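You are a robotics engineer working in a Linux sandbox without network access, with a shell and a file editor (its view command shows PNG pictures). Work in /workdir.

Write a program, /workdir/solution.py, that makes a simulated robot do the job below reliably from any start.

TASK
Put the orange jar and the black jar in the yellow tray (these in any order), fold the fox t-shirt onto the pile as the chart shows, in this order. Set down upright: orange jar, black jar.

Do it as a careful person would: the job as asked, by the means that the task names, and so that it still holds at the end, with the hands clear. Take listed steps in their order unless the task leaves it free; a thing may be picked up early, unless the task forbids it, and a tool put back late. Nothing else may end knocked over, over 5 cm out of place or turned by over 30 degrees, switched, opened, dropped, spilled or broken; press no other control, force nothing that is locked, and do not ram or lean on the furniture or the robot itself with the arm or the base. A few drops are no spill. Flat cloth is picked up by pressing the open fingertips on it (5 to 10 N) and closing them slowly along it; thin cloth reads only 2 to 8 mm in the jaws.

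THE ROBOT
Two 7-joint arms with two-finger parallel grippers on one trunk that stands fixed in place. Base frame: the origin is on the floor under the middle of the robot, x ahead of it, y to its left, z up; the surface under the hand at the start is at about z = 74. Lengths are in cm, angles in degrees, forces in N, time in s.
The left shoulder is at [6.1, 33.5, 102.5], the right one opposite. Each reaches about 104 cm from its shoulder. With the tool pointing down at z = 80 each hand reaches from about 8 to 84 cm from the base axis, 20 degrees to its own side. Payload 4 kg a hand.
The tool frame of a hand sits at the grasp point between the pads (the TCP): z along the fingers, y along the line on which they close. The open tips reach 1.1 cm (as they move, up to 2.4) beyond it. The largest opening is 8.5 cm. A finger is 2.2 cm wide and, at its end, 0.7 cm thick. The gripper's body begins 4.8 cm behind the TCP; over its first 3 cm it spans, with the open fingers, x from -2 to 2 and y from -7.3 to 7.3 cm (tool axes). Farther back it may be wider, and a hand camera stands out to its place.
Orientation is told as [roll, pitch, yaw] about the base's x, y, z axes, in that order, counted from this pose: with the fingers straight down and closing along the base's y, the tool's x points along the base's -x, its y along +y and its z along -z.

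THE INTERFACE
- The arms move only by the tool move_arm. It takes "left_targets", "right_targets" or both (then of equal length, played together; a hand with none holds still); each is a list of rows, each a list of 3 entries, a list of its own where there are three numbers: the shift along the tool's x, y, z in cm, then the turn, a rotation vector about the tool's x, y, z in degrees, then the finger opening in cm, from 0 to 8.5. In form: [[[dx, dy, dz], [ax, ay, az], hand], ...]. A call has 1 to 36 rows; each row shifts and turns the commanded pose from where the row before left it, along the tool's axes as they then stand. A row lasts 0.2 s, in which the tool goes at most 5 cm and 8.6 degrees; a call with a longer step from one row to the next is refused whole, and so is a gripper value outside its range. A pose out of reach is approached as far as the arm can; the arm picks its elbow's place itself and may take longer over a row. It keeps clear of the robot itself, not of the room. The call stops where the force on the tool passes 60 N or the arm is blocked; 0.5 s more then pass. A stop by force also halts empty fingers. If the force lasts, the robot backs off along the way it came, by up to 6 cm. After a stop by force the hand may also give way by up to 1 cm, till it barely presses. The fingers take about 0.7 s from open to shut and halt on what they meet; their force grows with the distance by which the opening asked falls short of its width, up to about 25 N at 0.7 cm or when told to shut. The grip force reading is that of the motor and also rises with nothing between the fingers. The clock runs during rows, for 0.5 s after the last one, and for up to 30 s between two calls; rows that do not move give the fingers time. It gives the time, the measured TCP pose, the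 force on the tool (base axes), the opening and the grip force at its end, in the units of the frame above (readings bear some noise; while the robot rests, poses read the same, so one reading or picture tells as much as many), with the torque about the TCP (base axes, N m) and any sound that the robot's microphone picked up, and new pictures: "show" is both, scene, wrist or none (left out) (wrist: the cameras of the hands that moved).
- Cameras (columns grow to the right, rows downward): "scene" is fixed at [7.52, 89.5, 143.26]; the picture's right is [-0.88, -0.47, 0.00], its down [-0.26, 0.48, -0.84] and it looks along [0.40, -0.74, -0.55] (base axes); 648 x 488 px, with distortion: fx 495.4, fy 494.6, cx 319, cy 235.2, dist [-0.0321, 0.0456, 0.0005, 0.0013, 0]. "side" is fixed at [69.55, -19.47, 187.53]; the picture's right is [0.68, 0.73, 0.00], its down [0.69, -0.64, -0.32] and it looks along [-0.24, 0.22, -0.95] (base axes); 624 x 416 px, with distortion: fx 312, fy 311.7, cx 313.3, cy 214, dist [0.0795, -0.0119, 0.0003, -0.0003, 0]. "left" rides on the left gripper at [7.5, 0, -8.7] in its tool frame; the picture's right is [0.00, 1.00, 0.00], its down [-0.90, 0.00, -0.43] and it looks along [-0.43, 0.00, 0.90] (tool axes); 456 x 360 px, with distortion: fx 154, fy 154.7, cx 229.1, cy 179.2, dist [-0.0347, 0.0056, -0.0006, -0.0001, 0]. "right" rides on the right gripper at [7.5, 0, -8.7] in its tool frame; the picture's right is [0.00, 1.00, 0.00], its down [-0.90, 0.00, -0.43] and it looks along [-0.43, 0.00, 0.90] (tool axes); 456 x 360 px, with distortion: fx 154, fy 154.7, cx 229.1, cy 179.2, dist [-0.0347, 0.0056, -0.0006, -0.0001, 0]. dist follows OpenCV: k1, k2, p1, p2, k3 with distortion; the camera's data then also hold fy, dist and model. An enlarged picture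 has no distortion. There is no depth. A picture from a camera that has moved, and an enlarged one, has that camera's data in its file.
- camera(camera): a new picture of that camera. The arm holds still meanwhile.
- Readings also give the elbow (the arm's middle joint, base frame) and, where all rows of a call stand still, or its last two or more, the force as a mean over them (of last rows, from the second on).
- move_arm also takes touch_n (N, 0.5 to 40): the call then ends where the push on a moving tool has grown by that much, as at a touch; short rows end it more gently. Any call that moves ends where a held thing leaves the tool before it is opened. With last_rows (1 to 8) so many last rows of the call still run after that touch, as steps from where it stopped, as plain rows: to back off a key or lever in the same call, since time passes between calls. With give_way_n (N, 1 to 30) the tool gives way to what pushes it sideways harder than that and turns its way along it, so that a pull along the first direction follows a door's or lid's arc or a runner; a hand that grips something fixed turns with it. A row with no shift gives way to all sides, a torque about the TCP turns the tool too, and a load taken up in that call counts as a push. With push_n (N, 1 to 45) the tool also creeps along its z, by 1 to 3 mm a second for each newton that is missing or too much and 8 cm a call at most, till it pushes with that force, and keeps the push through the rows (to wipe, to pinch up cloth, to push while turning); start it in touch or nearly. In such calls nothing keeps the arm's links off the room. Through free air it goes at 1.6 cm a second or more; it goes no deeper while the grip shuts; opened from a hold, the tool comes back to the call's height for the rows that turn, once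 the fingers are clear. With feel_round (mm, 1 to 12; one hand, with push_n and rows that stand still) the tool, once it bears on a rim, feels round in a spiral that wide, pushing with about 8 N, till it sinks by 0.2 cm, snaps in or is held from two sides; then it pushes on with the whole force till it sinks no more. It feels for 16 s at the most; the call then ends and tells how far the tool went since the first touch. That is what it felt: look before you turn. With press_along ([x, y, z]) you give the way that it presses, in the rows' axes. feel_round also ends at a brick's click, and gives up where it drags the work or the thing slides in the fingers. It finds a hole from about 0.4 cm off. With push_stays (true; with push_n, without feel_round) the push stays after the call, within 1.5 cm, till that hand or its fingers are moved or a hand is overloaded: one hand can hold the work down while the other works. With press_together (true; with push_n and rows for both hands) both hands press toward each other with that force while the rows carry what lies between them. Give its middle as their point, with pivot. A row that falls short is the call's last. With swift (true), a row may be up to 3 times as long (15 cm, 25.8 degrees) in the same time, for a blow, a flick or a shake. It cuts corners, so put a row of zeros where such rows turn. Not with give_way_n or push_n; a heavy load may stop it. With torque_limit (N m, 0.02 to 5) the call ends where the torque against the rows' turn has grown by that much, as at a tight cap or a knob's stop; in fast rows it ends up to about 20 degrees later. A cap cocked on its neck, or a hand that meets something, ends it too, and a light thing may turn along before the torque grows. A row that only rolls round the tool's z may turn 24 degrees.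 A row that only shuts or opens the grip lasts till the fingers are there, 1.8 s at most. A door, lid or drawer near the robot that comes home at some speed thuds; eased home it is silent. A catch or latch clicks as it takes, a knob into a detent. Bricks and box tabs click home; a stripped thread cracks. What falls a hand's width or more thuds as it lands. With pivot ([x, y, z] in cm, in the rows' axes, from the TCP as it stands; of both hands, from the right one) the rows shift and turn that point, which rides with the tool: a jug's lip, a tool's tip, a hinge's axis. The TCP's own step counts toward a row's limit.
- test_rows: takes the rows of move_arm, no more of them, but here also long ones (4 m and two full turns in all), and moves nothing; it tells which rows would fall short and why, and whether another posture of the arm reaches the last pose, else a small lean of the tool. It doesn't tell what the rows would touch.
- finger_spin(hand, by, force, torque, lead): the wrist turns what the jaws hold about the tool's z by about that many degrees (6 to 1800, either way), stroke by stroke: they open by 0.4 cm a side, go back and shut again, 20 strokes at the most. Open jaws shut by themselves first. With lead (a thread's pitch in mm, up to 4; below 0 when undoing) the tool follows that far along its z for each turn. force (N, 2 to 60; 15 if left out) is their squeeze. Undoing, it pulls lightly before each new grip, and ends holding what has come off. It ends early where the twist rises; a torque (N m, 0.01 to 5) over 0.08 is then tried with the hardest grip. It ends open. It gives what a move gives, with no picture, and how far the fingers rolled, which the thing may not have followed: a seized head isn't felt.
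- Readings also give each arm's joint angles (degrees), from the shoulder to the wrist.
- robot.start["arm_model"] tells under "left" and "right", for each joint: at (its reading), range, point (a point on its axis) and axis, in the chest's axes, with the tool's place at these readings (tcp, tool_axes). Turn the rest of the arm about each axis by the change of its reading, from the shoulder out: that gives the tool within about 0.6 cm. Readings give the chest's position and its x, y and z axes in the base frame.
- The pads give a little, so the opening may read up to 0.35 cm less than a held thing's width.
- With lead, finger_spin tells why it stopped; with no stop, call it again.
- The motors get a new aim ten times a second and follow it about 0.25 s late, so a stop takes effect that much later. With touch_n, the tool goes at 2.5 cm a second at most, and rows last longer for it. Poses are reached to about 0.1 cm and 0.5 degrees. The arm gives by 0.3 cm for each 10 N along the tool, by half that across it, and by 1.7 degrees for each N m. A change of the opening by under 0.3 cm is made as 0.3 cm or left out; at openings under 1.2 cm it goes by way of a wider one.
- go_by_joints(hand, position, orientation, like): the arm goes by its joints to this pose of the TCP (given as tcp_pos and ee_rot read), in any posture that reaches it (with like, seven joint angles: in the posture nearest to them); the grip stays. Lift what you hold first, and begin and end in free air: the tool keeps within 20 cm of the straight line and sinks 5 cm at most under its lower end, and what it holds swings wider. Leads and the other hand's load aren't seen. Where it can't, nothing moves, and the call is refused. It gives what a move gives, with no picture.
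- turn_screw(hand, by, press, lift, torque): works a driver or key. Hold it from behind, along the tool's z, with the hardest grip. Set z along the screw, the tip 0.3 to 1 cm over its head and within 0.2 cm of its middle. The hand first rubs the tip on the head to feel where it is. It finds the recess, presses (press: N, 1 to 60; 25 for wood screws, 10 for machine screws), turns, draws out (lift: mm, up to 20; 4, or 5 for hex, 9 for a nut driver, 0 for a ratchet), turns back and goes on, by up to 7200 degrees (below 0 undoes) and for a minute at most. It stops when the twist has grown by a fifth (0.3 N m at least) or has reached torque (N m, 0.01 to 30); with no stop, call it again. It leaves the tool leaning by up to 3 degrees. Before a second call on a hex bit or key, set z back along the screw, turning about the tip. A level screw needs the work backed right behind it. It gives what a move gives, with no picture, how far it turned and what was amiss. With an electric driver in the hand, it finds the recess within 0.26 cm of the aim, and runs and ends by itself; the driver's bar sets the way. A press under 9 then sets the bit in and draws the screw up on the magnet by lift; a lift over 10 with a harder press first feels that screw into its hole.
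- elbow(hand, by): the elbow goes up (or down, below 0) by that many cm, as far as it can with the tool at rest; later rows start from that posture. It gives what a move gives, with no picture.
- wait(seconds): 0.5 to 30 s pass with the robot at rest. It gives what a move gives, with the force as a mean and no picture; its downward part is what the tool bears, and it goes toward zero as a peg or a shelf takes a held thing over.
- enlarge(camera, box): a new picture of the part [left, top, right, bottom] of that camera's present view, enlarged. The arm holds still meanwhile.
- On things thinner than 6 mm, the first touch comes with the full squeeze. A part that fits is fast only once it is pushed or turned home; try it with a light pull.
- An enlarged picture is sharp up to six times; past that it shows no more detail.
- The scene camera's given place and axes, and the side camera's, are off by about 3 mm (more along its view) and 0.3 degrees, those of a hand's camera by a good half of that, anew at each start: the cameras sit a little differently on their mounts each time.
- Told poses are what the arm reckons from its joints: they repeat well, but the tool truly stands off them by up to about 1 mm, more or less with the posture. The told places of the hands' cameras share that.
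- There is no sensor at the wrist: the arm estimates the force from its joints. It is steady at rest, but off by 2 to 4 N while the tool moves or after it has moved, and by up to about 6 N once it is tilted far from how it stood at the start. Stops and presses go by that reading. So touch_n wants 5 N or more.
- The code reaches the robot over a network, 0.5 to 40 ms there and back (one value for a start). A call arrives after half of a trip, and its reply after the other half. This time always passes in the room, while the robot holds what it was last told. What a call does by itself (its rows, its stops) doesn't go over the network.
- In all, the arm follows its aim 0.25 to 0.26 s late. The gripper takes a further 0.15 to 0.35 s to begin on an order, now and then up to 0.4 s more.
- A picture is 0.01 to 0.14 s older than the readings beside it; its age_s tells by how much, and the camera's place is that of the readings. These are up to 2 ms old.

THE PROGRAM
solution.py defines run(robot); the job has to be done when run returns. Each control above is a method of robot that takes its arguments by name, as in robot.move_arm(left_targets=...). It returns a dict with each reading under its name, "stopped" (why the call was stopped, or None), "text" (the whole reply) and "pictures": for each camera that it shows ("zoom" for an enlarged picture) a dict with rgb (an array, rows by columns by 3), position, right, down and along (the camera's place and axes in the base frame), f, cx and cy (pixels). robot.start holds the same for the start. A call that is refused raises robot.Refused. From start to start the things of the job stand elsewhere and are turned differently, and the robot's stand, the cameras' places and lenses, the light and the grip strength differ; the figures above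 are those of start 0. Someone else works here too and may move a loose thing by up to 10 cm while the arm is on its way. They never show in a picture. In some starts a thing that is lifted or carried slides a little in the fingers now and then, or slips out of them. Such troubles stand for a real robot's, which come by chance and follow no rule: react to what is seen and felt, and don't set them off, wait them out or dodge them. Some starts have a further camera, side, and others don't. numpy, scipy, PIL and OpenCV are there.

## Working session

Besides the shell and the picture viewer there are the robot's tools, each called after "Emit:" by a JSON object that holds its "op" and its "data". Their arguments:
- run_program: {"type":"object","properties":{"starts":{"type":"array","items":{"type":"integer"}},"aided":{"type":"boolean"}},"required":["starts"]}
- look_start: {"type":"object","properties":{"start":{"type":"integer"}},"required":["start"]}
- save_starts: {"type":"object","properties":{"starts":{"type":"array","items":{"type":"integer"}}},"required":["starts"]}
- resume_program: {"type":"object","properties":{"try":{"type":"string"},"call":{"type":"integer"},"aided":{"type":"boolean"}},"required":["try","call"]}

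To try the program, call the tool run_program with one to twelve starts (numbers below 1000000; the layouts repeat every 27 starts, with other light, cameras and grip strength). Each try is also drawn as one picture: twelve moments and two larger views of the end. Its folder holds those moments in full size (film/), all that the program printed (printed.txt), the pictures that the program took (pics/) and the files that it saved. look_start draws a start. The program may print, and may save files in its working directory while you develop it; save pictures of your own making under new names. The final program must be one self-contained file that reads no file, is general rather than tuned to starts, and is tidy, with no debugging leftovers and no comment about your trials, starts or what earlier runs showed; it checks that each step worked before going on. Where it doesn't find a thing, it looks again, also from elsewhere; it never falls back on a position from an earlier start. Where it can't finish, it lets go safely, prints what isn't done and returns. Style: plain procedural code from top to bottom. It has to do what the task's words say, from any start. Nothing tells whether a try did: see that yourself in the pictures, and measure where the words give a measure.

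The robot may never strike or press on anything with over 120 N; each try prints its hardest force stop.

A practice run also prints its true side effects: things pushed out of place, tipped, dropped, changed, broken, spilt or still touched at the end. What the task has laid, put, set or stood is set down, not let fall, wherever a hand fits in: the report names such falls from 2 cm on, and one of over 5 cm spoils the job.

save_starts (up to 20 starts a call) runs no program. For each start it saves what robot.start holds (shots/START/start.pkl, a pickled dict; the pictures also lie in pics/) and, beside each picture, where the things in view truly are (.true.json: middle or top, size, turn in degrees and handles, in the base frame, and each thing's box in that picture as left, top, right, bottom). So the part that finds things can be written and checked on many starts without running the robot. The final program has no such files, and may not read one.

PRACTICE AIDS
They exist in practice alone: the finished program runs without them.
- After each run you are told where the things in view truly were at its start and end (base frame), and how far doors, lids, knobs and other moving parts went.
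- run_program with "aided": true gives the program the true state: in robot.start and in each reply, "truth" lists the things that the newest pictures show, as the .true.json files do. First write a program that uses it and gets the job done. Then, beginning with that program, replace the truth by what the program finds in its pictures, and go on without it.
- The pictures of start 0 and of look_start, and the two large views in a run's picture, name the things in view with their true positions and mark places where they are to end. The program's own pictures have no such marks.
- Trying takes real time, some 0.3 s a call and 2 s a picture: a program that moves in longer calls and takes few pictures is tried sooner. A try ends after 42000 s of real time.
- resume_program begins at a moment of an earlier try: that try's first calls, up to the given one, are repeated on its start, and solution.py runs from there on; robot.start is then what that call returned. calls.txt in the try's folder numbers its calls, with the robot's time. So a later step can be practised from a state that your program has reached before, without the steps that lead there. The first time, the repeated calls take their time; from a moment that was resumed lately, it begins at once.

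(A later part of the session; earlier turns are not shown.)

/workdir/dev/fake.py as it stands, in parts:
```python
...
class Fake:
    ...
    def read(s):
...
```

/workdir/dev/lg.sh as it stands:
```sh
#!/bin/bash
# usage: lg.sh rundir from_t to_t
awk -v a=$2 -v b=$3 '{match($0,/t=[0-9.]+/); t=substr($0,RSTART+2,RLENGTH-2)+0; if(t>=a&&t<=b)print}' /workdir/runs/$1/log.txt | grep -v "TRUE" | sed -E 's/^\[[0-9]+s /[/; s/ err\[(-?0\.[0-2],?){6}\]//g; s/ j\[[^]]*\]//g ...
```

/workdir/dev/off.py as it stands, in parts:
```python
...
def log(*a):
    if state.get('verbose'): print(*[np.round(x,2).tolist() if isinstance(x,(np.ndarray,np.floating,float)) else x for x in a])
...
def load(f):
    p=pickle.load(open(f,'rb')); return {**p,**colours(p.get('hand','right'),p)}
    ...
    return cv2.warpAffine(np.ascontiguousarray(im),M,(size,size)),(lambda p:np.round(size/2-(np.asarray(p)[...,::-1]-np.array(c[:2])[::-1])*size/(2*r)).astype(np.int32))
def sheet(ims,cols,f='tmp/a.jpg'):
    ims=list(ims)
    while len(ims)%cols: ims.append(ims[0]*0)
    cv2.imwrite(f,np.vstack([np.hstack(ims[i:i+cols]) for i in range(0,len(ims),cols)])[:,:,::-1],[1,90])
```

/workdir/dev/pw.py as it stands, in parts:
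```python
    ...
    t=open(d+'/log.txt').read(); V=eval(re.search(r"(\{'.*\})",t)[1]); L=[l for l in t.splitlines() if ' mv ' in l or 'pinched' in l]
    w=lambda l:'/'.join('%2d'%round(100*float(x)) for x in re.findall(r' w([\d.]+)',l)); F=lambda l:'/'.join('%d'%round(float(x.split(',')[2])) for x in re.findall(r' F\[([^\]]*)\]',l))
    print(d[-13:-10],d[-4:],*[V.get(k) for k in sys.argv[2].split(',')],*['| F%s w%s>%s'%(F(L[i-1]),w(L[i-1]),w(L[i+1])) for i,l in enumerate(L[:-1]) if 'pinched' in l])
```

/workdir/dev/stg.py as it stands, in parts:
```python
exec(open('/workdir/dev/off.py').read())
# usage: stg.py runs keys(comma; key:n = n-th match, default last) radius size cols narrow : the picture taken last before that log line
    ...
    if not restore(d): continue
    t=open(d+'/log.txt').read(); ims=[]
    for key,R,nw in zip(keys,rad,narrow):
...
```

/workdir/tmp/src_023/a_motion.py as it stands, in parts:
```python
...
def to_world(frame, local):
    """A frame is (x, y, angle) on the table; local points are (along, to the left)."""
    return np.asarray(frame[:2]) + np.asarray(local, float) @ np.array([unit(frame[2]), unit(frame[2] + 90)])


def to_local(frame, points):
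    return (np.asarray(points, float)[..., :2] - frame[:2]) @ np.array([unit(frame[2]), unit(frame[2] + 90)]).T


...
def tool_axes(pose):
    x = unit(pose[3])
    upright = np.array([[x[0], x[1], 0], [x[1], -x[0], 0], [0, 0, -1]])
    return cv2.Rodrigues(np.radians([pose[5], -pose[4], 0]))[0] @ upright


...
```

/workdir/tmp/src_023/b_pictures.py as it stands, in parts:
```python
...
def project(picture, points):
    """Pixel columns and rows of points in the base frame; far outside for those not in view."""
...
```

```bash
cd /workdir && bash dev/lg.sh 023_start2710 204 232; echo; bash dev/lg.sh 023_start2879 202 226; echo;  bash dev/lg.sh 023_start2833 187 219
```

```text
[t=204.8]   mv l [31.1,17.1,109.3,0,0,0,8.5] err[0.1,-0.1,0,0.3,0,0] F[0.3,0.3,0.6] w8.48 | r [50,-18,102,70,0,0,8.5] F[-0.7,-1.5,1.9] w8.52 n 5 
[t=204.8]   pic p26_look_down
[t=204.8] PACKET 10.61 -10.7 [9.44, -9.4] 30.29 38.19
[t=204.8] PLAN 0.76 gaps [6, 6, 12, 12, 12, 12, 12, 12, 12] l [47,24,-99,-10,-25]>[32,-22,-93,-2,-38] tr[0,0,0,0] r [45,8,-99,-3,19]>[31,-38,-93,2,30] tr[0,0,0,0]
[t=210.4]   mv l [46.7,24.1,82,-98.7,-9.9,-25,4.6] F[-1.7,0.6,0.4] w4.6 | r [44.6,8.4,82,-98.7,-3.1,19,4.6] err[0.1,0,-0.1,-0.3,-0.2,-0.3] F[-2.6,-2.6,1.7] w4.6 n 19 
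[t=211.5]   mv l [46.7,24.1,76.5,-98.7,-9.9,-25,4.6] F[0,-0.5,2.5] w4.6 | r [44.6,8.4,76.5,-98.7,-3.1,19,4.6] err[0.1,0.1,0.2,-0.3,-0.2,0] F[-2.7,-3.2,9.3] w4.64 n 3 
[t=213]   mv l [46.7,24.1,76.5,-98.7,-9.9,-25,0] err[0.1,0,0.2,-0.1,0.3,0.1] F[-0.7,1.1,3.5] w0.64 | r [44.6,8.4,76.5,-98.7,-3.1,19,0] err[0.1,0.2,0.7,-0.1,0.2,0.1] F[-2.5,-2.9,15.1] w0.72 n 1 
[t=213] FOLDW 0.64 0.72
[t=213] FOLDW 0.64 0.72
[t=214.1]   mv l [45.7,24.2,81.7,-98.7,-9.9,-25,0] err[0.1,0,0.1,0,0.3,0.1] F[-0.5,-0.7,0.4] w0.64 | r [43.6,8.6,81.7,-98.7,-3.1,19,0] err[0,0.1,-0.1,-0.1,0.2,-0.3] F[-0.7,-1,0.6] w0.68 n 2 
[t=221.4]   mv l [32.3,-21.6,82.9,-92.9,-1.9,-38.1,0] F[-0.6,-1.8,1.4] w0.64 | r [31.5,-38.4,83,-92.9,1.5,30.2,0] F[-0.3,-0.3,3.9] w0.68 n 34 
[t=224.8]   mv l [32.3,-21.6,90.9,-92.9,-1.9,-38.1,1.9] err[0.1,0,0.1,0.3,0.3,0] F[0.1,0.2,-0.8] w1.92 | r [31.3,-38.2,91,-93.1,1.6,30.2,1.9] F[0.3,-1.7,2.2] w1.88 n 7 
[t=226.2]   elbow left [39.2, 34.6, -19.4, 102.5, -42.6, 18.8, 77.8]
[t=230.2]   mv l [50,18,102,-70,0,0,1.9] F[-0.2,-2.2,0.9] w1.92 | r [39.4,-35.8,109.3,90,0,0,8.5] F[-1.2,0.4,2.3] w8.52 n 17 
[t=230.2]   pic p27_look_down
[t=230.2] CHECK [1.01, -2.47] -0.03 1.57

[t=203]   mv l [50,35.2,102,70,0,0,1.9] F[0.5,-0.1,0.8] w1.93 | r [36.7,1.2,109.3,0,0,0,8.5] F[-1.2,-0.1,0.1] w8.51 n 15 
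[t=203]   pic p23_look_down
[t=203] PACKET 10.8 -10.8 [9.5, -9.5] 23.61 44.37
[t=203] PLAN 0.44 gaps [6, 6, 12, 12, 12, 12, 12, 12, 12] l [51,9,-90,-6,-32]>[39,-30,-79,9,-44] tr[0,0,0,0] r [51,-6,-90,-6,12]>[43,-47,-79,-5,23] tr[0,0,0,0]
[t=207.9]   mv l [51.1,9.4,82,-90,-6,-32.4,4.6] err[0,0,0,-0.1,0.1,-0.3] F[0.3,0.3,0.2] w4.59 | r [51.3,-6.5,82,-90,-6,11.6,4.6] F[-0.6,-1.2,-0.1] w4.65 n 16 
[t=209]   mv l [51.1,9.4,76.5,-90,-6,-32.4,4.6] err[0,0,0.2,-0.1,-0.1,-0.4] F[0.3,0.7,5.6] w4.65 | r [51.3,-6.5,76.5,-90,-6,11.6,4.6] err[-0.1,0,0.2,0.1,-0.2,0.3] F[-1.2,-0.6,5.9] w4.65 n 3 
[t=211.3]   mv l [51.1,9.4,76.5,-90,-6,-32.4,0] err[0,-0.1,0.6,-0.1,0,-0.3] F[-0.1,1.2,12.3] w0.81 | r [51.3,-6.5,76.5,-90,-6,11.6,0] err[0,0.2,0.5,0.2,-0.1,0.2] F[-1,0.4,11] w0.67 n 1 
[t=211.3] FOLDW 0.81 0.67
[t=211.3] FOLDW 0.81 0.67
[t=212.3]   mv l [50.1,9.4,81.6,-90,-6,-32.4,0] F[1.5,-0.4,-0.5] w0.76 | r [50.3,-6.5,81.6,-90,-6,11.6,0] F[-0.8,-0.5,0.8] w0.64 n 2 
[t=219.3]   mv l [39.2,-30.4,82.9,-78.8,8.6,-43.5,0] err[-0.1,-0.1,0,-0.4,-0.3,-0.1] F[2.6,-1.4,0.1] w0.76 | r [42.5,-47,83,-78.8,-4.6,23.2,0] F[-1.4,0.6,0.9] w0.64 n 32 
[t=221.7]   mv l [39.2,-30.4,90.9,-78.8,8.6,-43.5,1.9] err[-0.1,0.1,0,-0.4,-0.3,-0.1] F[1,0.2,-1.4] w1.88 | r [42.5,-47,91,-78.8,-4.6,23.2,1.9] F[0.1,-1.9,0.6] w1.93 n 7 
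[t=225.3]   mv l [50,18,102,-70,0,0,1.9] F[0.3,-0.8,-0.1] w1.88 | r [48.3,-42.9,109.3,90,0,0,8.5] F[0.3,0,-0.5] w8.51 n 15 
[t=225.3]   pic p24_look_down
[t=225.3] CHECK [-1, 2.9] 2.3 2.26

[t=187]   mv l [29.6,15.9,109.3,0,0,0,8.5] F[0.4,0.6,0.2] w8.49 | r [50,-18.1,102,70,0,0,8.5] err[-0.1,-0.2,0,0.1,0.3,-0.1] F[0.6,1.3,-0.8] w8.53 n 5 
[t=187]   pic p23_look_down
[t=187] PACKET 10.81 -10.91 [9.02, -9.05] 2.1 66.0
[t=187] PLAN 0.47 gaps [6, 6, 11, 11, 11, 11, 11, 11, 11] l [45,24,-94,-4,-54]>[31,-32,-62,31,-58] tr[0,0,0,0] r [44,9,-93,-1,-10]>[38,-46,-62,-1,2] tr[0,0,0,0]
[t=192.2]   mv l [44.6,24.2,82,-94,-3.7,-53.9,4.6] F[0,0.7,-0.8] w4.59 | r [43.7,9.5,82,-93.5,-0.7,-9.8,4.6] err[-0.1,-0.1,0,0.2,0.5,0.1] F[0.4,-0.3,0.7] w4.65 n 20 
[t=193.8]   elbow right [54.8, 52.6, 7.2, 67.1, 0.4, 68.2, -143.5]
[t=195.3]   mv l [44.6,24.2,76,-94,-3.7,-53.9,4.6] err[-0.1,-0.1,0.6,0.1,-0.5,-0.7] F[-0.7,1.9,13.2] w4.68 | r [43.7,9.5,76.1,-93.5,-0.7,-9.8,4.6] err[0,0.1,0.7,0.1,-0.6,0.4] F[-1.9,-2.8,11.8] w4.8 n 4 
[t=197.4]   mv l [44.6,24.2,76.1,-94,-3.7,-53.9,0] err[-0.1,-0.1,0.6,-0.1,-0.4,-0.6] F[-0.9,1.3,12.4] w0.78 | r [43.7,9.5,76.4,-93.5,-0.7,-9.8,0] err[0.2,0.3,0.8,0.1,-0.1,0.3] F[-0.8,-0.1,12] w0.84 n 1 
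[t=197.4] FOLDW 0.78 0.84
[t=197.4] FOLDW 0.78 0.84
[t=198.3]   mv l [43.6,24.3,81.3,-94,-3.7,-53.9,0] F[0,0.1,-0.9] w0.78 | r [42.8,9.6,81.5,-93.1,-1.5,-9.7,0] err[0,0,-0.1,-0.3,0.1,-0.2] F[0.2,-0.3,-1.1] w0.71 n 2 
[t=208.6]   mv l [30.9,-32.4,82.4,-62.1,30.9,-58.3,0] F[0.7,-0.6,-0.1] w0.71 | r [38.2,-46.2,82.8,-62.1,-1,1.8,0] err[0,-0.1,0.1,-0.2,-0.5,-0.2] F[-0.9,1.9,-0.1] w0.71 n 34 
[t=211.7]   mv l [30.9,-32.4,90.4,-62.1,30.9,-58.3,1.9] F[-1.3,1.5,-0.4] w1.92 | r [38.2,-46.2,90.8,-62.1,-1,1.8,1.9] F[1.2,1.3,-1.1] w1.92 n 7 
[t=214]   elbow left [70.2, 45.6, -4.9, 111.7, -17.1, -44.7, 10.8]
[t=218.1]   mv l [50,18,102,-62.1,0,0,1.9] err[0.1,0,0,-0.1,-0.1,-0.3] F[-0.3,0.5,0.5] w1.92 | r [41.6,-42,109.3,90,0,0,8.5] err[0.1,0,0,-0.3,-0.1,-0.1] F[-0.1,-0.1,-0.9] w8.53 n 14 
[t=218.1]   pic p24_look_down
[t=218.1] CHECK [0.75, 0.03] 1.15 0.76
```

```bash
cd /workdir && bash dev/lg.sh 023_start2907 171 227 200; echo; bash dev/lg.sh 023_start2846 173 232 200 | grep -v elbow
```

```text
[t=171.4]   mv l [50,32.3,102,-5.6,0,0,1.9] F[1.6,0.2,-2.3] w1.96 | r [44.9,-4.5,122.6,0,5,3.3,8.5] F[0.1,-0.5,0.3] w8.52 n 6 
[t=171.4]   pic p20_look_down
[t=171.4] SIDE 7.65
[t=171.4] BOX [54.3, 3.36, -4.71] 44.17 17.18
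[t=173.9]   mv l [46.3,4,84,-4.7,0,0,6] err[0.1,0.2,0.1,0,0.5,-0.2] F[3,0.4,-1.2] w5.97 | r [50,-30.6,102,0,0,0,8.5] F[2,0.9,0.1] w8.52 n 4 
[t=183.5]   mv l [40.2,2.5,80.5,-4.7,0,0,6] F[1.2,-0.3,-2.2] w5.97 n 39 
[t=183.5] PLAN 3.84 gaps [6, 6, 6, 6, 6, 6, 6] l [74,8,82,-3,-20]>[34,11,85,0,-24] tr[0,0,0,0] r [75,-4,-95,0,28]>[33,-1,-95,0,24] tr[0,0,0,0]
[t=187.3]   mv l [73.9,7.7,82,82.2,-1.6,-20.5,3.6] err[0,-0.3,-0.2,0.1,0,0.2] F[-1,-0.3,0.8] w3.55 | r [74.6,-4.2,82,-95,0.3,27.9,3.6] err[0,0.1,-0.1,0.4,-0.3,-0.1] F[1.2,1.4,1.2] w3.64 n 11 
[t=188.7]   mv l [73.9,7.7,76.3,82.2,-3.4,-19.8,3.6] err[0,0,0.3,-0.1,0.1,0] F[0.1,0.7,2.9] w3.6 | r [74.6,-4.2,76.4,-95,0.3,27.9,3.6] F[-0.2,0.1,5.3] w3.67 n 4 
[t=190.4]   mv l [72.2,7.9,75.9,82.2,-3.4,-19.8,0] err[0.3,0,0.8,0,0.6,-0.2] F[3.8,-0.6,6.7] w0.24 | r [72.8,-4.1,75.9,-95,0.3,27.9,0] err[0.5,0,0.7,0.5,0.9,0] F[5.7,-0.5,9] w0.0 n 6 
[t=190.4] pinched
[t=192.7]   mv l [72.2,7.9,83.9,82.2,-3.4,-19.8,4] err[0,0,0,-0.3,-0.4,0.3] F[1,-1.2,-0.8] w4.05 | r [72.8,-4.1,83.9,-95,0.3,27.9,4] err[0,0,-0.1,0.1,-0.1,-0.3] F[1.7,0.4,0.8] w4.0 n 4 
[t=195.8]   mv l [50,38.2,102,70,0,0,4] err[0.2,0,0.1,-0.2,-0.3,0] F[1.4,-0.2,-1.1] w4.05 | r [45.4,1,122.7,0,4.7,3.7,8.5] F[0.3,-0.3,1.5] w8.52 n 9 
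[t=195.8]   pic p21_look_down
[t=195.8] BOX [53.93, 3.38, -4.09] 43.36 17.44
[t=198.9]   mv l [46,3.9,84,-4.1,0,0,6] F[-0.7,-0.7,-0.8] w6.04 | r [50,-30.6,102,0.1,0,0,8.5] err[0,0.2,0.2,-0.2,0.4,0] F[-0.2,-0.5,0.6] w8.52 n 7 
[t=208.3]   mv l [39.8,2.4,80.5,-4.1,0,0,6] F[1.9,2,-1.8] w6.04 n 38 
[t=208.3] PLAN 3.47 gaps [6, 6, 6, 6, 6, 6, 6] l [73,8,86,-4,-24]>[34,11,86,-1,-24] tr[0,0,0,0] r [74,-4,-94,0,24]>[33,-1,-94,1,24] tr[0,0,0,0]
[t=212]   mv l [73.3,7.8,82,85.7,-3.7,-24,3.6] F[0.5,-0.4,-1.6] w3.64 | r [73.6,-4.2,82,-94.3,-0.3,24.3,3.6] err[-0.1,0.2,0,0.3,-0.3,0.3] F[1.6,0.3,2.5] w3.55 n 11 
[t=213.3]   elbow right [16.3, 68.5, 11.6, 36.1, -36.4, 74, -96.6]
[t=214.6]   mv l [73.3,7.8,76.4,85.7,-3.7,-24,3.6] err[0,-0.1,0.4,0.1,0,0.1] F[0.9,1.3,5.2] w3.64 | r [73.6,-4.2,76.4,-94.3,-0.3,24.3,3.6] F[-0.3,-1.5,5.3] w3.55 n 4 
[t=216.3]   mv l [71.6,7.9,76.1,85.7,-3.7,-24,0] err[0.4,-0.1,0.9,0.2,0.7,-0.1] F[4.2,-0.6,10.1] w0.24 | r [71.8,-4,75.9,-94.3,-0.3,24.3,0] err[0.5,-0.3,0.7,-0.1,1.2,0] F[6,-0.7,9.5] w0.15 n 6 
[t=216.3] pinched
[t=220.4]   mv l [33.8,11,78.4,85.8,-0.6,-23.7,0] err[-0.4,0.2,-0.5,0.1,-0.4,0.2] F[2.5,0.5,0.1] w0.24 | r [33,-1.2,78.4,-94.2,0.6,23.7,0] err[-0.5,0,0,0.3,-1.1,0] F[0.9,0.1,1.1] w0.15 n 18 
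[t=223.9]   mv l [33.4,11.2,85.9,85.8,-1,-23.5,1.9] F[1,-1.4,-1.6] w1.96 | r [32.5,-1.2,86.4,-93.9,-0.4,23.7,1.9] F[1.4,0.6,0.6] w1.89 n 8 
[t=226.4]   mv l [50,37.9,102,70,0,0,1.9] err[0.2,0,-0.1,0,-0.1,-0.3] F[2,-1.6,1] w1.96 | r [45.2,0.7,122.7,0,4.7,3.7,8.5] err[0.1,0,-0.1,-0.4,-0.1,0] F[1.7,-0.3,1] w8.52 n 9 
[t=226.4]   pic p22_look_down
[t=226.4] BOX [41.15, 4.03, -5.19] 22.89 18.2

[t=173.3]   mv l [50,32.5,102,-3.3,0,0,1.9] err[0,-0.2,-0.1,0.3,-0.1,-0.2] F[0.4,0.6,0.2] w1.88 | r [44.1,-4.4,122.6,0,5,3.4,8.5] F[-0.9,-0.4,0.7] w8.53 n 5 
[t=173.3]   pic p20_look_down
[t=173.3] SIDE 6.9
[t=173.3] BOX [53.46, 5.92, -8] 44.02 17.6
[t=175.8]   mv l [45.5,7,84,-8,0,0,6] err[-0.1,0.3,0.1,-0.1,-0.1,0] F[0.7,0.4,-0.4] w6.03 | r [50,-28.1,102,0,0,0,8.5] err[0,0.1,0,0,-0.1,0.3] F[0.6,0.1,-0.3] w8.53 n 4 
[t=185.4]   mv l [39.3,5.9,80.5,-8,0,0,6] F[1.3,0.6,-0.8] w6.03 n 39 
[t=185.4] PLAN 3.86 gaps [6, 6, 6, 6, 6, 6, 6] l [75,8,89,-4,-26]>[34,15,82,-3,-24] tr[0,0,0,0] r [74,-4,-98,1,22]>[32,3,-98,3,23] tr[0,0,0,0]
[t=190.2]   mv l [74.8,8.2,82,88.8,-1.7,-26.7,3.6] F[1,0.7,0.1] w3.64 | r [74.2,-3.7,82,-98.1,1.1,22.4,3.6] F[0.8,-0.6,0.8] w3.64 n 12 
[t=192.8]   mv l [74.8,8.2,76.4,88.8,-3.6,-26,3.6] err[0.1,-0.2,0.3,-0.1,0.3,0] F[1.1,1.6,3] w3.68 | r [74.2,-3.7,76.4,-98.1,1.1,22.4,3.6] err[0,0,0.5,0,-0.2,0.3] F[-0.2,-0.9,7] w3.68 n 4 
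[t=194.5]   mv l [73,8.3,75.9,88.8,-3.6,-26,0] err[0.3,-0.2,0.8,-0.2,0.6,0] F[2.7,1,10.6] w0.0 | r [72.4,-3.4,76.1,-98.1,1.1,22.4,0] err[0.3,0,0.9,0,0.5,0.5] F[3.3,-0.8,10.5] w0.41 n 6 
[t=194.5] pinched
[t=197.4]   mv l [73,8.3,83.9,88.8,-3.6,-26,4] F[-0.2,1.6,-0.5] w4.0 | r [72.7,-3.4,85.1,-98.2,1.7,22.9,4] err[-0.3,0,-1,-0.2,-0.6,-0.5] F[0.8,0,0.5] w4.0 n 4 
[t=200.5]   mv l [50,40.3,102,70,0,0,4] err[0,-0.3,0,0.1,0.1,0.1] F[-0.8,1,-0.4] w4.0 | r [43.2,1.9,122.3,0,6.1,5.2,8.5] F[0.2,-1.8,0.4] w8.53 n 9 
[t=200.5]   pic p21_look_down
[t=200.5] BOX [53.45, 5.85, -7.93] 43.63 17.88
[t=202.8]   mv l [45.5,7,84,-7.9,0,0,6] err[-0.1,-0.1,-0.1,-0.2,-0.4,0.3] F[0.4,1.6,0] w6.01 | r [50,-28.2,102,0,0,0,8.5] F[0.5,-0.3,0.5] w8.53 n 7 
[t=212.4]   mv l [39.3,5.8,80.5,-7.9,0,0,6] F[1.2,1.4,1.1] w6.01 n 38 
[t=212.4] PLAN 3.68 gaps [6, 6, 6, 6, 6, 6, 6] l [74,8,87,-4,-26]>[34,15,82,-3,-24] tr[0,0,0,0] r [74,-4,-98,1,23]>[32,3,-98,3,23] tr[0,0,0,0]
[t=216.3]   mv l [74.4,8,82,86.6,-2.3,-26.2,3.6] F[1.4,2,-0.2] w3.6 | r [73.6,-3.9,82,-98,1.2,22.9,3.6] F[1.1,-0.7,1.7] w3.64 n 12 
[t=218.8]   mv l [74.4,8,76.4,86.6,-4.1,-25.5,3.6] F[1.3,1.7,4.4] w3.6 | r [73.6,-3.9,76.4,-98,1.2,22.9,3.6] err[0,0,0.4,0.2,0.2,0.1] F[0.2,-1,5.3] w3.64 n 4 
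[t=220.5]   mv l [72.6,8.1,75.9,86.6,-4.1,-25.5,0] err[0.2,0.1,0.8,0.1,0.7,-0.2] F[2.7,1.8,9.3] w0.15 | r [71.8,-3.7,76.1,-98,1.2,22.9,0] err[0.4,-0.1,0.9,0.2,0.7,0.6] F[3.8,-0.5,10.3] w0.36 n 6 
[t=220.5] pinched
[t=224.8]   mv l [33.8,14.6,78.4,82.3,-3.3,-23.6,0] err[-0.1,0.1,0,0.2,0.1,0.3] F[1.7,0.8,1] w0.15 | r [32.1,2.5,78.4,-97.9,3.2,23.4,0] err[-0.4,0,-0.4,-0.2,-0.9,-0.5] F[0.9,-0.6,0.6] w0.36 n 18 
[t=227.9]   mv l [33.8,14.6,86.4,82.3,-3.3,-23.6,1.9] err[0,0.1,0.1,0.2,0.1,0.3] F[2,0.6,0.9] w1.88 | r [31.7,2.6,86,-98.1,2.3,22.9,1.9] F[1.1,-0.8,1.1] w1.96 n 8 
[t=231.4]   mv l [50,40,102,70,0,0,1.9] err[0,0.1,0,0.1,-0.1,0.3] F[0.9,0.9,-1.3] w1.88 | r [43.2,1.6,122.3,0,6.1,5.2,8.5] err[-0.1,-0.1,0,-0.3,0.3,0.1] F[0.7,0.1,1.3] w8.53 n 10 
[t=231.4]   pic p22_look_down
[t=231.4] BOX [41.79, 7.98, -8.31] 21.5 19.03
```

```bash
cd /workdir && cat dev/stg.py dev/off.py; cat > dev/hem.py <<'E'
# usage: hem.py runs cols : hem end before each hem pinch, with fingertip marks
import sys,glob,re,pickle,os,json
exec(open('dev/off.py').read())
tiles=[]
for d in sorted(sum([glob.glob(f'runs/{r}_*') for r in sys.argv[1].split(',')],[])):
    L=open(d+'/log.txt').read().splitlines()
    pic=None;box=None
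    for i,l in enumerate(L):
        m=re.search(r'pic (\S+look_down)',l)
        if m: pic=m.group(1)
        m=re.search(r'BOX (\[.*\])',l)
        if m: box=np.array(json.loads(m.group(1)))
        if l.endswith('pinched') and box is not None:
            P=[np.array(json.loads(x)) for x in re.findall(r'[lr] (\[[^\]]*\]) err',L[i-2])]
            W=re.findall(r' w([\d.]+)',L[i-1])
            p=pickle.load(open(f'{d}/{pic}.pkl','rb'))
            S=14
            a,b=np.meshgrid(25-np.arange(11*S)/S,11-np.arange(22*S)/S,indexing='ij')
            xy=to_world(box,np.stack([a,b],-1))
            im=cv2.remap(p['rgb'],project(p,np.dstack([xy,np.full(a.shape,74.3)])).astype(np.float32),None,cv2.INTER_CUBIC)[:,:,::-1].copy()
            for q in P:
                A=tool_axes(q)
                for s in(-1,1):
                    e=[q[:3]+A@[t,s*(q[6]/2+0.3),2.3] for t in(-1.1,1.1)]
                    e.sort(key=lambda v:v[2])
                    px=[tuple(int(v) for v in ((11-to_local(box,v)[1])*S,(25-to_local(box,v)[0])*S)) for v in e]
                    cv2.line(im,*px,(0,0,255),1); cv2.circle(im,px[0],3,(0,0,255),-1)
            cv2.putText(im,f"{d[-4:]} {W[0]} {W[1]}",(2,12),0,0.5,(0,0,0),1)
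            tiles.append(im)
c=int(sys.argv[2]); tiles+=[tiles[0]*0]*(-len(tiles)%c)
cv2.imwrite('tmp/a.jpg',np.vstack([np.hstack(tiles[i:i+c]) for i in range(0,len(tiles),c)]))
E
python3 dev/hem.py 022,023 6
```

```text
exec(open('/workdir/dev/off.py').read())
# usage: stg.py runs keys(comma; key:n = n-th match, default last) radius size cols narrow : the picture taken last before that log line
run,keys,rad,size,cols,narrow=sys.argv[1].split(','),sys.argv[2].split(','),eval(sys.argv[3]),int(sys.argv[4]),int(sys.argv[5]),eval(sys.argv[6])
rad=np.broadcast_to(rad,len(keys)); narrow=np.broadcast_to(narrow,len(keys)); out=[]
for d in sum([sorted(glob.glob('runs/'+r+'*')) for r in run],[]):
    if not restore(d): continue
    t=open(d+'/log.txt').read(); ims=[]
    for key,R,nw in zip(keys,rad,narrow):
        key,n=(key+':-1').split(':')[:2]; ms=list(re.finditer(key,t)); w=int(size*nw)
        try: f=d+'/'+re.findall(r'pic (p\d+_look_down)',t[:ms[int(n)].start()])[-1]+'.pkl'
        except IndexError: ims.append(np.zeros((size,w,3),np.uint8)); continue
        pl=re.findall(r'PILE (\[.*\])',t[:ms[int(n)].start()])
        if pl: state['pile']=np.array(eval(pl[-1]))
        v=load(f); m=shirt_in(v); P=MAP_XY[m]; on=area_of(m)<200 or key=='CHECK'; c=state['pile'][:2] if on else (P.min(0)+P.max(0))/2
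        g=(size/2-np.indices((size,size)))*2*R/size; xy=to_world([*c,state['pile'][2]*on],np.dstack(g))
        im=cv2.remap(v['rgb'],project(v,np.dstack([xy,g[0]*0+TABLE+6*on])).astype(np.float32),None,cv2.INTER_CUBIC); im=np.clip(im*(200/np.percentile(im,90)),0,255).astype(np.uint8)
        if on: k=size/2/R; cv2.rectangle(im,(int(size/2-9.45*k),int(size/2-11.45*k)),(int(size/2+9.45*k),int(size/2+11.45*k)),(255,0,0),1)
        im=im[:,(size-w)//2:(size-w)//2+w].copy(); cv2.putText(im,d.split('start')[1]+' '+os.path.basename(f)[:3],(3,14),0,0.45,(255,0,0),1); ims.append(im)
    out.append(np.hstack(ims))
sheet(out,cols)
import glob,os,sys,pickle,re,time
os.chdir('/workdir')
for f in sorted(glob.glob('src/[a-z]_*.py')): exec(open(f).read())
def log(*a):
    if state.get('verbose'): print(*[np.round(x,2).tolist() if isinstance(x,(np.ndarray,np.floating,float)) else x for x in a])
def save_pic(*a): pass
def load(f):
    p=pickle.load(open(f,'rb')); return {**p,**colours(p.get('hand','right'),p)}
def restore(d):
    state.clear()
    t=open(d+'/log.txt').read()
    m=re.search(r'SURVEY edge (\S+) tray (.*) pile (.*) chart (.*) shirt (.*)',t)
    if not m: return False
    state['edge']=float(m[1])
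    for k,v in zip(('tray','pile','chart','shirt'),m.groups()[1:]): state[k]=np.array(eval(v))
    state['wall']=min(state['pile'][1]-17,state['shirt'][1]-20)
    for f in sorted(glob.glob(d+'/p0[12]_*.pkl')): load(f)
    m=re.search(r'WALL (\S+)',t); f=sorted(glob.glob(d+'/p*survey_back.pkl'))
    if m: state['wall']=float(m[1])
    elif f and os.environ.get('WALL'): state['wall']=find_wall(load(f[-1]))
    return True
def crop(im,c,r,size=400):
    a=((np.array(c[:2])-MAP_ORIGIN)/CELL); k=size/(2*r/CELL)
    M=np.array([[-k,0,size/2+k*a[1]],[0,-k,size/2+k*a[0]]])
    return cv2.warpAffine(np.ascontiguousarray(im),M,(size,size)),(lambda p:np.round(size/2-(np.asarray(p)[...,::-1]-np.array(c[:2])[::-1])*size/(2*r)).astype(np.int32))
def sheet(ims,cols,f='tmp/a.jpg'):
    ims=list(ims)
    while len(ims)%cols: ims.append(ims[0]*0)
    cv2.imwrite(f,np.vstack([np.hstack(ims[i:i+cols]) for i in range(0,len(ims),cols)])[:,:,::-1],[1,90])Traceback (most recent call last):
  File "/workdir/dev/hem.py", line 28, in <module>
    cv2.putText(im,f"{d[-4:]} {W[0]} {W[1]}",(2,12),0,0.5,(0,0,0),1)
                               ~^^^
IndexError: list index out of range
```

View /workdir/tmp/a.jpg

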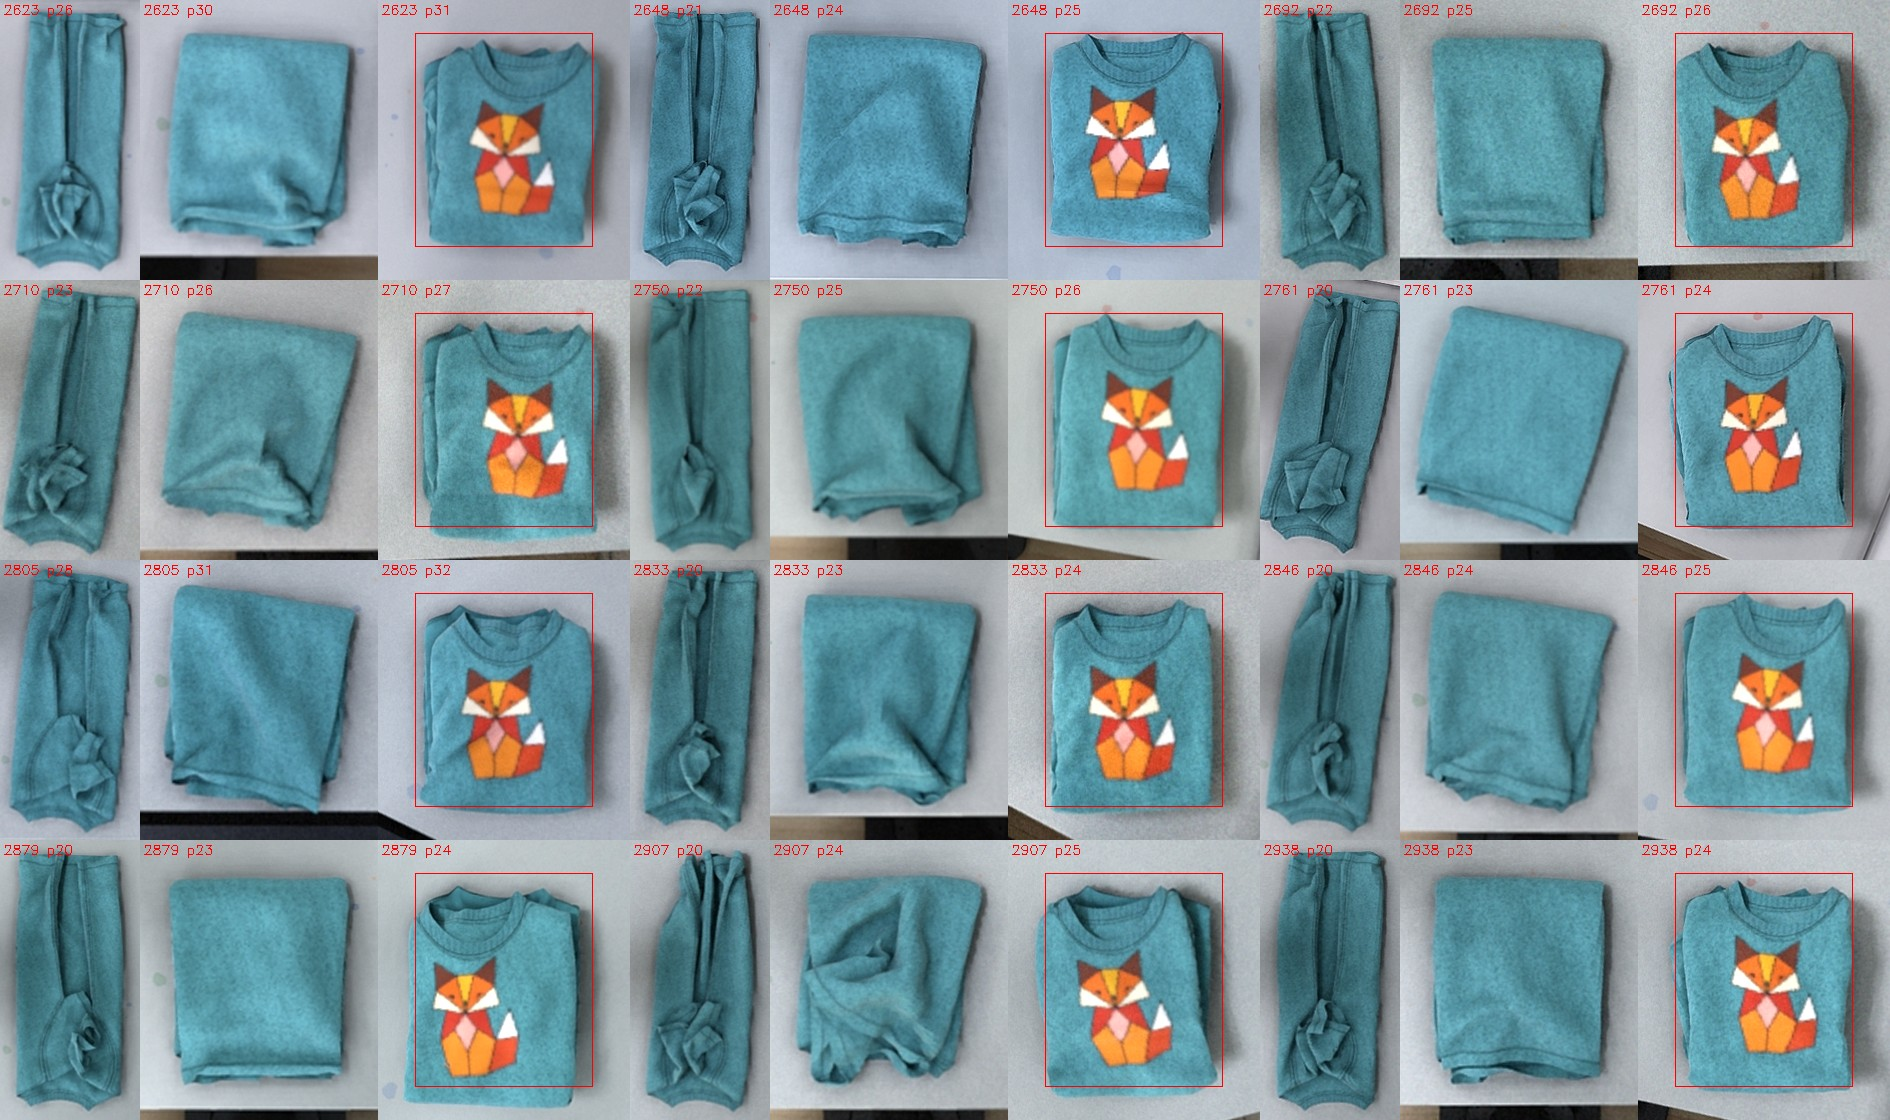

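```bash
cd /workdir && sed -i "s|L=open(d+'/log.txt').read().splitlines()|L=[l for l in open(d+'/log.txt').read().splitlines() if 'TRUE' not in l]|" dev/hem.py && python3 dev/hem.py 022,023 6 && echo ok
```

```text
ok
```

View /workdir/tmp/a.jpg

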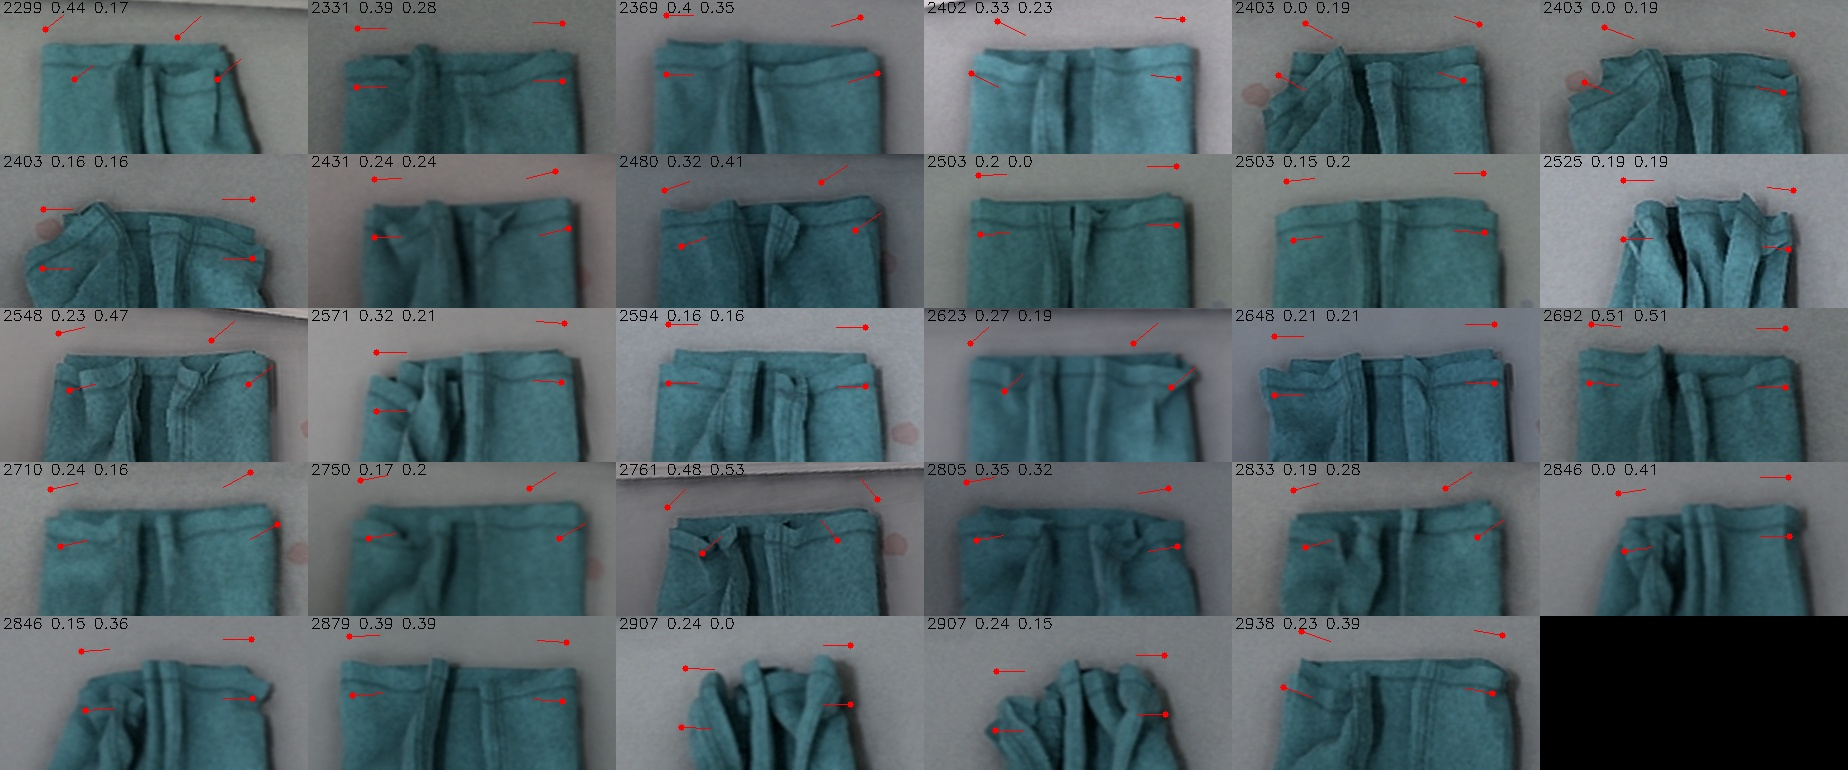

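```bash
cd /workdir && python3 dev/stg.py 022_start2525,022_start2571,023_start2846,023_start2907,022_start2403,023_start2833,023_start2879,023_start2692 FIT,SIDE:0,SIDE:1 "[25,25,25]" 340 2 "[1,0.85,0.55]"; for s in 022_start2525 023_start2907 023_start2846 023_start2879; do echo $s; grep -v TRUE runs/$s/log.txt | grep -B1 -A2 pinched | head -9 | sed -E 's/^\[[0-9]+s /[/; s/ err\[(-?0\.[0-2],?){6}\]//g; s/ j\[[^]]*\]//g; s/\.0([],])/\1/g; s/-0([],])/0\1/g' | grep -v -E "pinched|^--"; done
```

```text
022_start2525
[t=136.7]   mv r [71.1,32.2,76.2,29.1,41.8,23.1,0] err[0,0.1,0.4,0.3,0.3,0] F[-0.9,1.7,3.2] w0.32 | l [43.4,37.9,76.2,-0.1,0.7,-1.1,0] err[0.2,0.2,0.6,0,0.3,0] F[-0.3,3.4,14.4] w0.32 n 4 
[t=140.1]   mv r [71,23.4,77.8,14.7,18.1,23.1,0] err[0,0,-0.2,0.1,0.1,-0.3] F[-0.4,1.3,2.4] w0.32 | l [43.1,19.9,78.1,1.3,2.8,4.2,0] F[2.9,2.3,1.3] w0.32 n 11 
[t=143.4]   mv r [71,23.4,85.6,14.8,18.2,22.8,1.9] err[0.1,0,0.1,0,-0.3,0.3] F[0.5,1.2,0] w1.92 | l [43.1,19.9,86.1,1.3,2.8,4.2,1.9] F[1.1,-1.3,-0.7] w1.92 n 8 
[t=152.5]   mv l [71.5,7.9,76.2,-4.7,0.2,1,0] err[0,-0.2,0.4,-0.1,0.3,-0.2] F[0.2,-1.1,5.7] w0.26 | r [41.2,3.2,76.2,-4.7,0.8,1,0] err[0.1,0,0.6,0.1,0.1,0.3] F[0.3,-3.5,11.3] w0.26 n 4 
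[t=156.1]   mv l [71.8,13,77.6,-4.3,3,-23.4,0] F[0.1,0.2,-0.2] w0.26 | r [42.5,20.9,78.1,-3.4,4.4,11.1,0] F[0.2,0.4,2.5] w0.19 n 11 
[t=158.6]   mv l [71.8,13,85.6,-4.3,3,-23.4,1.9] err[-0.1,-0.1,-0.1,-0.3,0.1,0.3] F[0.7,0.5,-1.9] w1.92 | r [42.5,20.9,86.1,-3.4,4.4,11.1,1.9] err[-0.1,0,0,0.1,-0.1,0.3] F[0.3,1.4,-0.8] w1.92 n 8 
023_start2907
[t=146.8]   mv r [71.8,15.8,76,11.9,24.3,4.7,0] err[0.1,0.2,0.8,-0.1,0.3,0.5] F[-0.6,0.2,11.8] w0.27 | l [44.3,21.4,75.9,-1.8,3.5,-1.3,0] err[0.3,0.2,0.9,-0.1,0.4,0.1] F[-0.6,2.3,17.3] w0.24 n 5 
[t=150.2]   mv r [72.1,6.6,77.7,3.4,4.7,18.3,0] err[-0.1,-0.1,-0.4,0.1,-0.4,-0.1] F[2.1,1.3,2.7] w0.27 | l [44.1,3.1,78.1,-1,4.1,1.7,0] err[0,0.1,0.1,0.1,-0.3,-0.2] F[2.2,0,-2] w0.24 n 11 
[t=153.5]   mv r [72,6.6,85.3,3.4,4.3,18.2,1.9] F[-0.1,0.2,0.5] w1.89 | l [44.1,3.1,86.1,-1,4.1,1.7,1.9] err[0,0,0,0.1,-0.3,-0.1] F[0.7,-0.3,-2.1] w1.96 n 8 
[t=163.2]   mv l [72.1,-9.8,76,-7.6,17.8,-1.9,0] err[0,-0.3,0.8,-0.3,0.1,-0.5] F[0.5,-1.1,7.7] w0.36 | r [41.7,-13.6,75.9,-4.3,0.6,1.2,0] err[0.2,-0.1,0.9,0.2,0.5,0.3] F[-0.9,-5.9,20.7] w0.27 n 5 
[t=165.9]   mv l [73,-3.9,77.6,-5.8,2.1,-20.7,0] err[0,0,0,0.1,-0.4,-0.3] F[2.4,-0.2,-1.2] w0.36 | r [42.8,3.1,78.1,-3.8,5.6,2.1,0] F[0.9,-1,1.7] w0.27 n 11 
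[t=168.4]   mv l [73,-3.9,85.6,-5.8,2.1,-20.7,1.9] err[0,0.1,-0.3,0.1,-0.5,0] F[1.3,-1.3,-1.2] w1.96 | r [42.8,3.1,86.1,-3.8,5.6,2.1,1.9] F[1.4,1.3,-0.3] w1.89 n 8 
023_start2846
[t=145.2]   mv r [71,16.3,76.1,11.9,23.9,4.6,0] err[0.2,0.2,0.8,0.1,0.6,0.2] F[-0.8,-0.3,7.7] w0.28 | l [43.2,21.6,75.9,-1.2,3.8,-1.2,0] err[0.2,0,0.8,0.4,0.2,-0.1] F[0.8,4,19.4] w0.28 n 5 
[t=148.7]   mv r [71.3,6,77.7,2.2,4.6,17.5,0] F[-0.2,-0.7,1.8] w0.28 | l [43,2.5,78.1,-0.8,3.2,1.6,0] err[0,-0.1,0,0.3,0,0] F[-0.3,1.3,0.2] w0.28 n 11 
[t=152.4]   mv r [71.3,6,85.7,2.2,4.6,17.5,1.9] F[1.4,-0.9,1.6] w1.88 | l [43,2.5,86.1,-0.8,3.2,1.6,1.9] err[0.1,-0.1,0,0.3,0,0] F[0.7,-0.3,-0.3] w1.88 n 8 
[t=163]   mv l [71.5,-10.1,75.9,-6.7,17.6,-1.4,0] err[0.2,-0.3,0.8,0.3,0.5,-0.3] F[0.4,-0.5,6.1] w0.28 | r [41.4,-13.6,75.9,-2.1,2.3,1,0] err[0.3,-0.1,0.9,-0.1,0.8,0] F[-1.6,-5.6,21.2] w0.41 n 5 
[t=166.4]   mv l [72.3,-0.8,77.6,-3.3,1.6,-18.9,0] F[-0.5,0.8,0.6] w0.28 | r [42,3.8,78,-1.9,3.7,0.2,0] err[-0.1,0.1,-0.7,-0.3,-0.5,0] F[-0.1,-3.4,6.8] w0.41 n 11 
[t=170.6]   mv l [72.3,-0.8,85.6,-3.3,1.6,-18.9,1.9] F[-1,0.8,0.5] w1.88 | r [41.8,3.9,85.4,-2.2,3.2,0.2,1.9] err[0,0,-0.3,0.4,-0.1,-0.2] F[0.6,-0.9,1.1] w1.92 n 8 
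023_start2879
[t=146.9]   mv r [72.6,15.4,76,12.7,24.8,5,0] err[0.1,0.1,0.8,-0.1,0.7,0.2] F[-1.5,-2.3,8.6] w0.31 | l [44.2,20.9,75.8,2.3,2.4,-1.2,0] err[0.3,0,0.9,0.1,0.2,-0.3] F[-0.8,3.4,17.8] w0.45 n 5 
[t=151.2]   mv r [73.5,4.7,77.7,5.5,4.8,21.4,0] F[-1,-0.5,0.4] w0.28 | l [45.2,-1.8,78.1,2.4,3.9,-3.6,0] F[-0.2,-0.1,-0.3] w0.45 n 15 
[t=153.9]   mv r [73.5,4.7,85.7,5.5,4.8,21.4,1.9] F[-0.7,-1.5,-1] w1.88 | l [45.2,-1.8,86.1,2.4,3.9,-3.6,1.9] err[0.1,-0.1,0,0.3,0.2,0] F[0,-0.8,-0.6] w1.93 n 8 
[t=164.7]   mv l [72.7,-11.1,75.9,-3.7,21.9,-1.1,0] err[0.2,-0.3,0.8,0.2,0.6,-0.5] F[0.1,-2.7,6.3] w0.25 | r [43.5,-15.8,76,3.7,4.7,1.5,0] err[0.3,-0.2,0.9,0,0.4,0.1] F[-0.5,-6.7,23.2] w0.2 n 5 
[t=167.2]   mv l [72.5,-1,77.7,2.3,5.6,-15.3,0] F[0.1,-0.2,0.2] w0.25 | r [42.7,-1,78.1,3.8,2.1,-4.1,0] err[-0.2,0.2,-0.8,0,-0.3,-0.3] F[-0.6,-2.9,7.1] w0.2 n 10 
[t=171.2]   mv l [72.5,-1,85.7,2.3,5.6,-15.3,1.9] F[0,0.4,0.4] w1.93 | r [42.5,-0.8,85.2,3.8,1.8,-4.5,1.9] err[0,-0.1,-0.3,-0.1,0.1,0.1] F[0.3,-0.3,0.7] w1.88 n 8 
```

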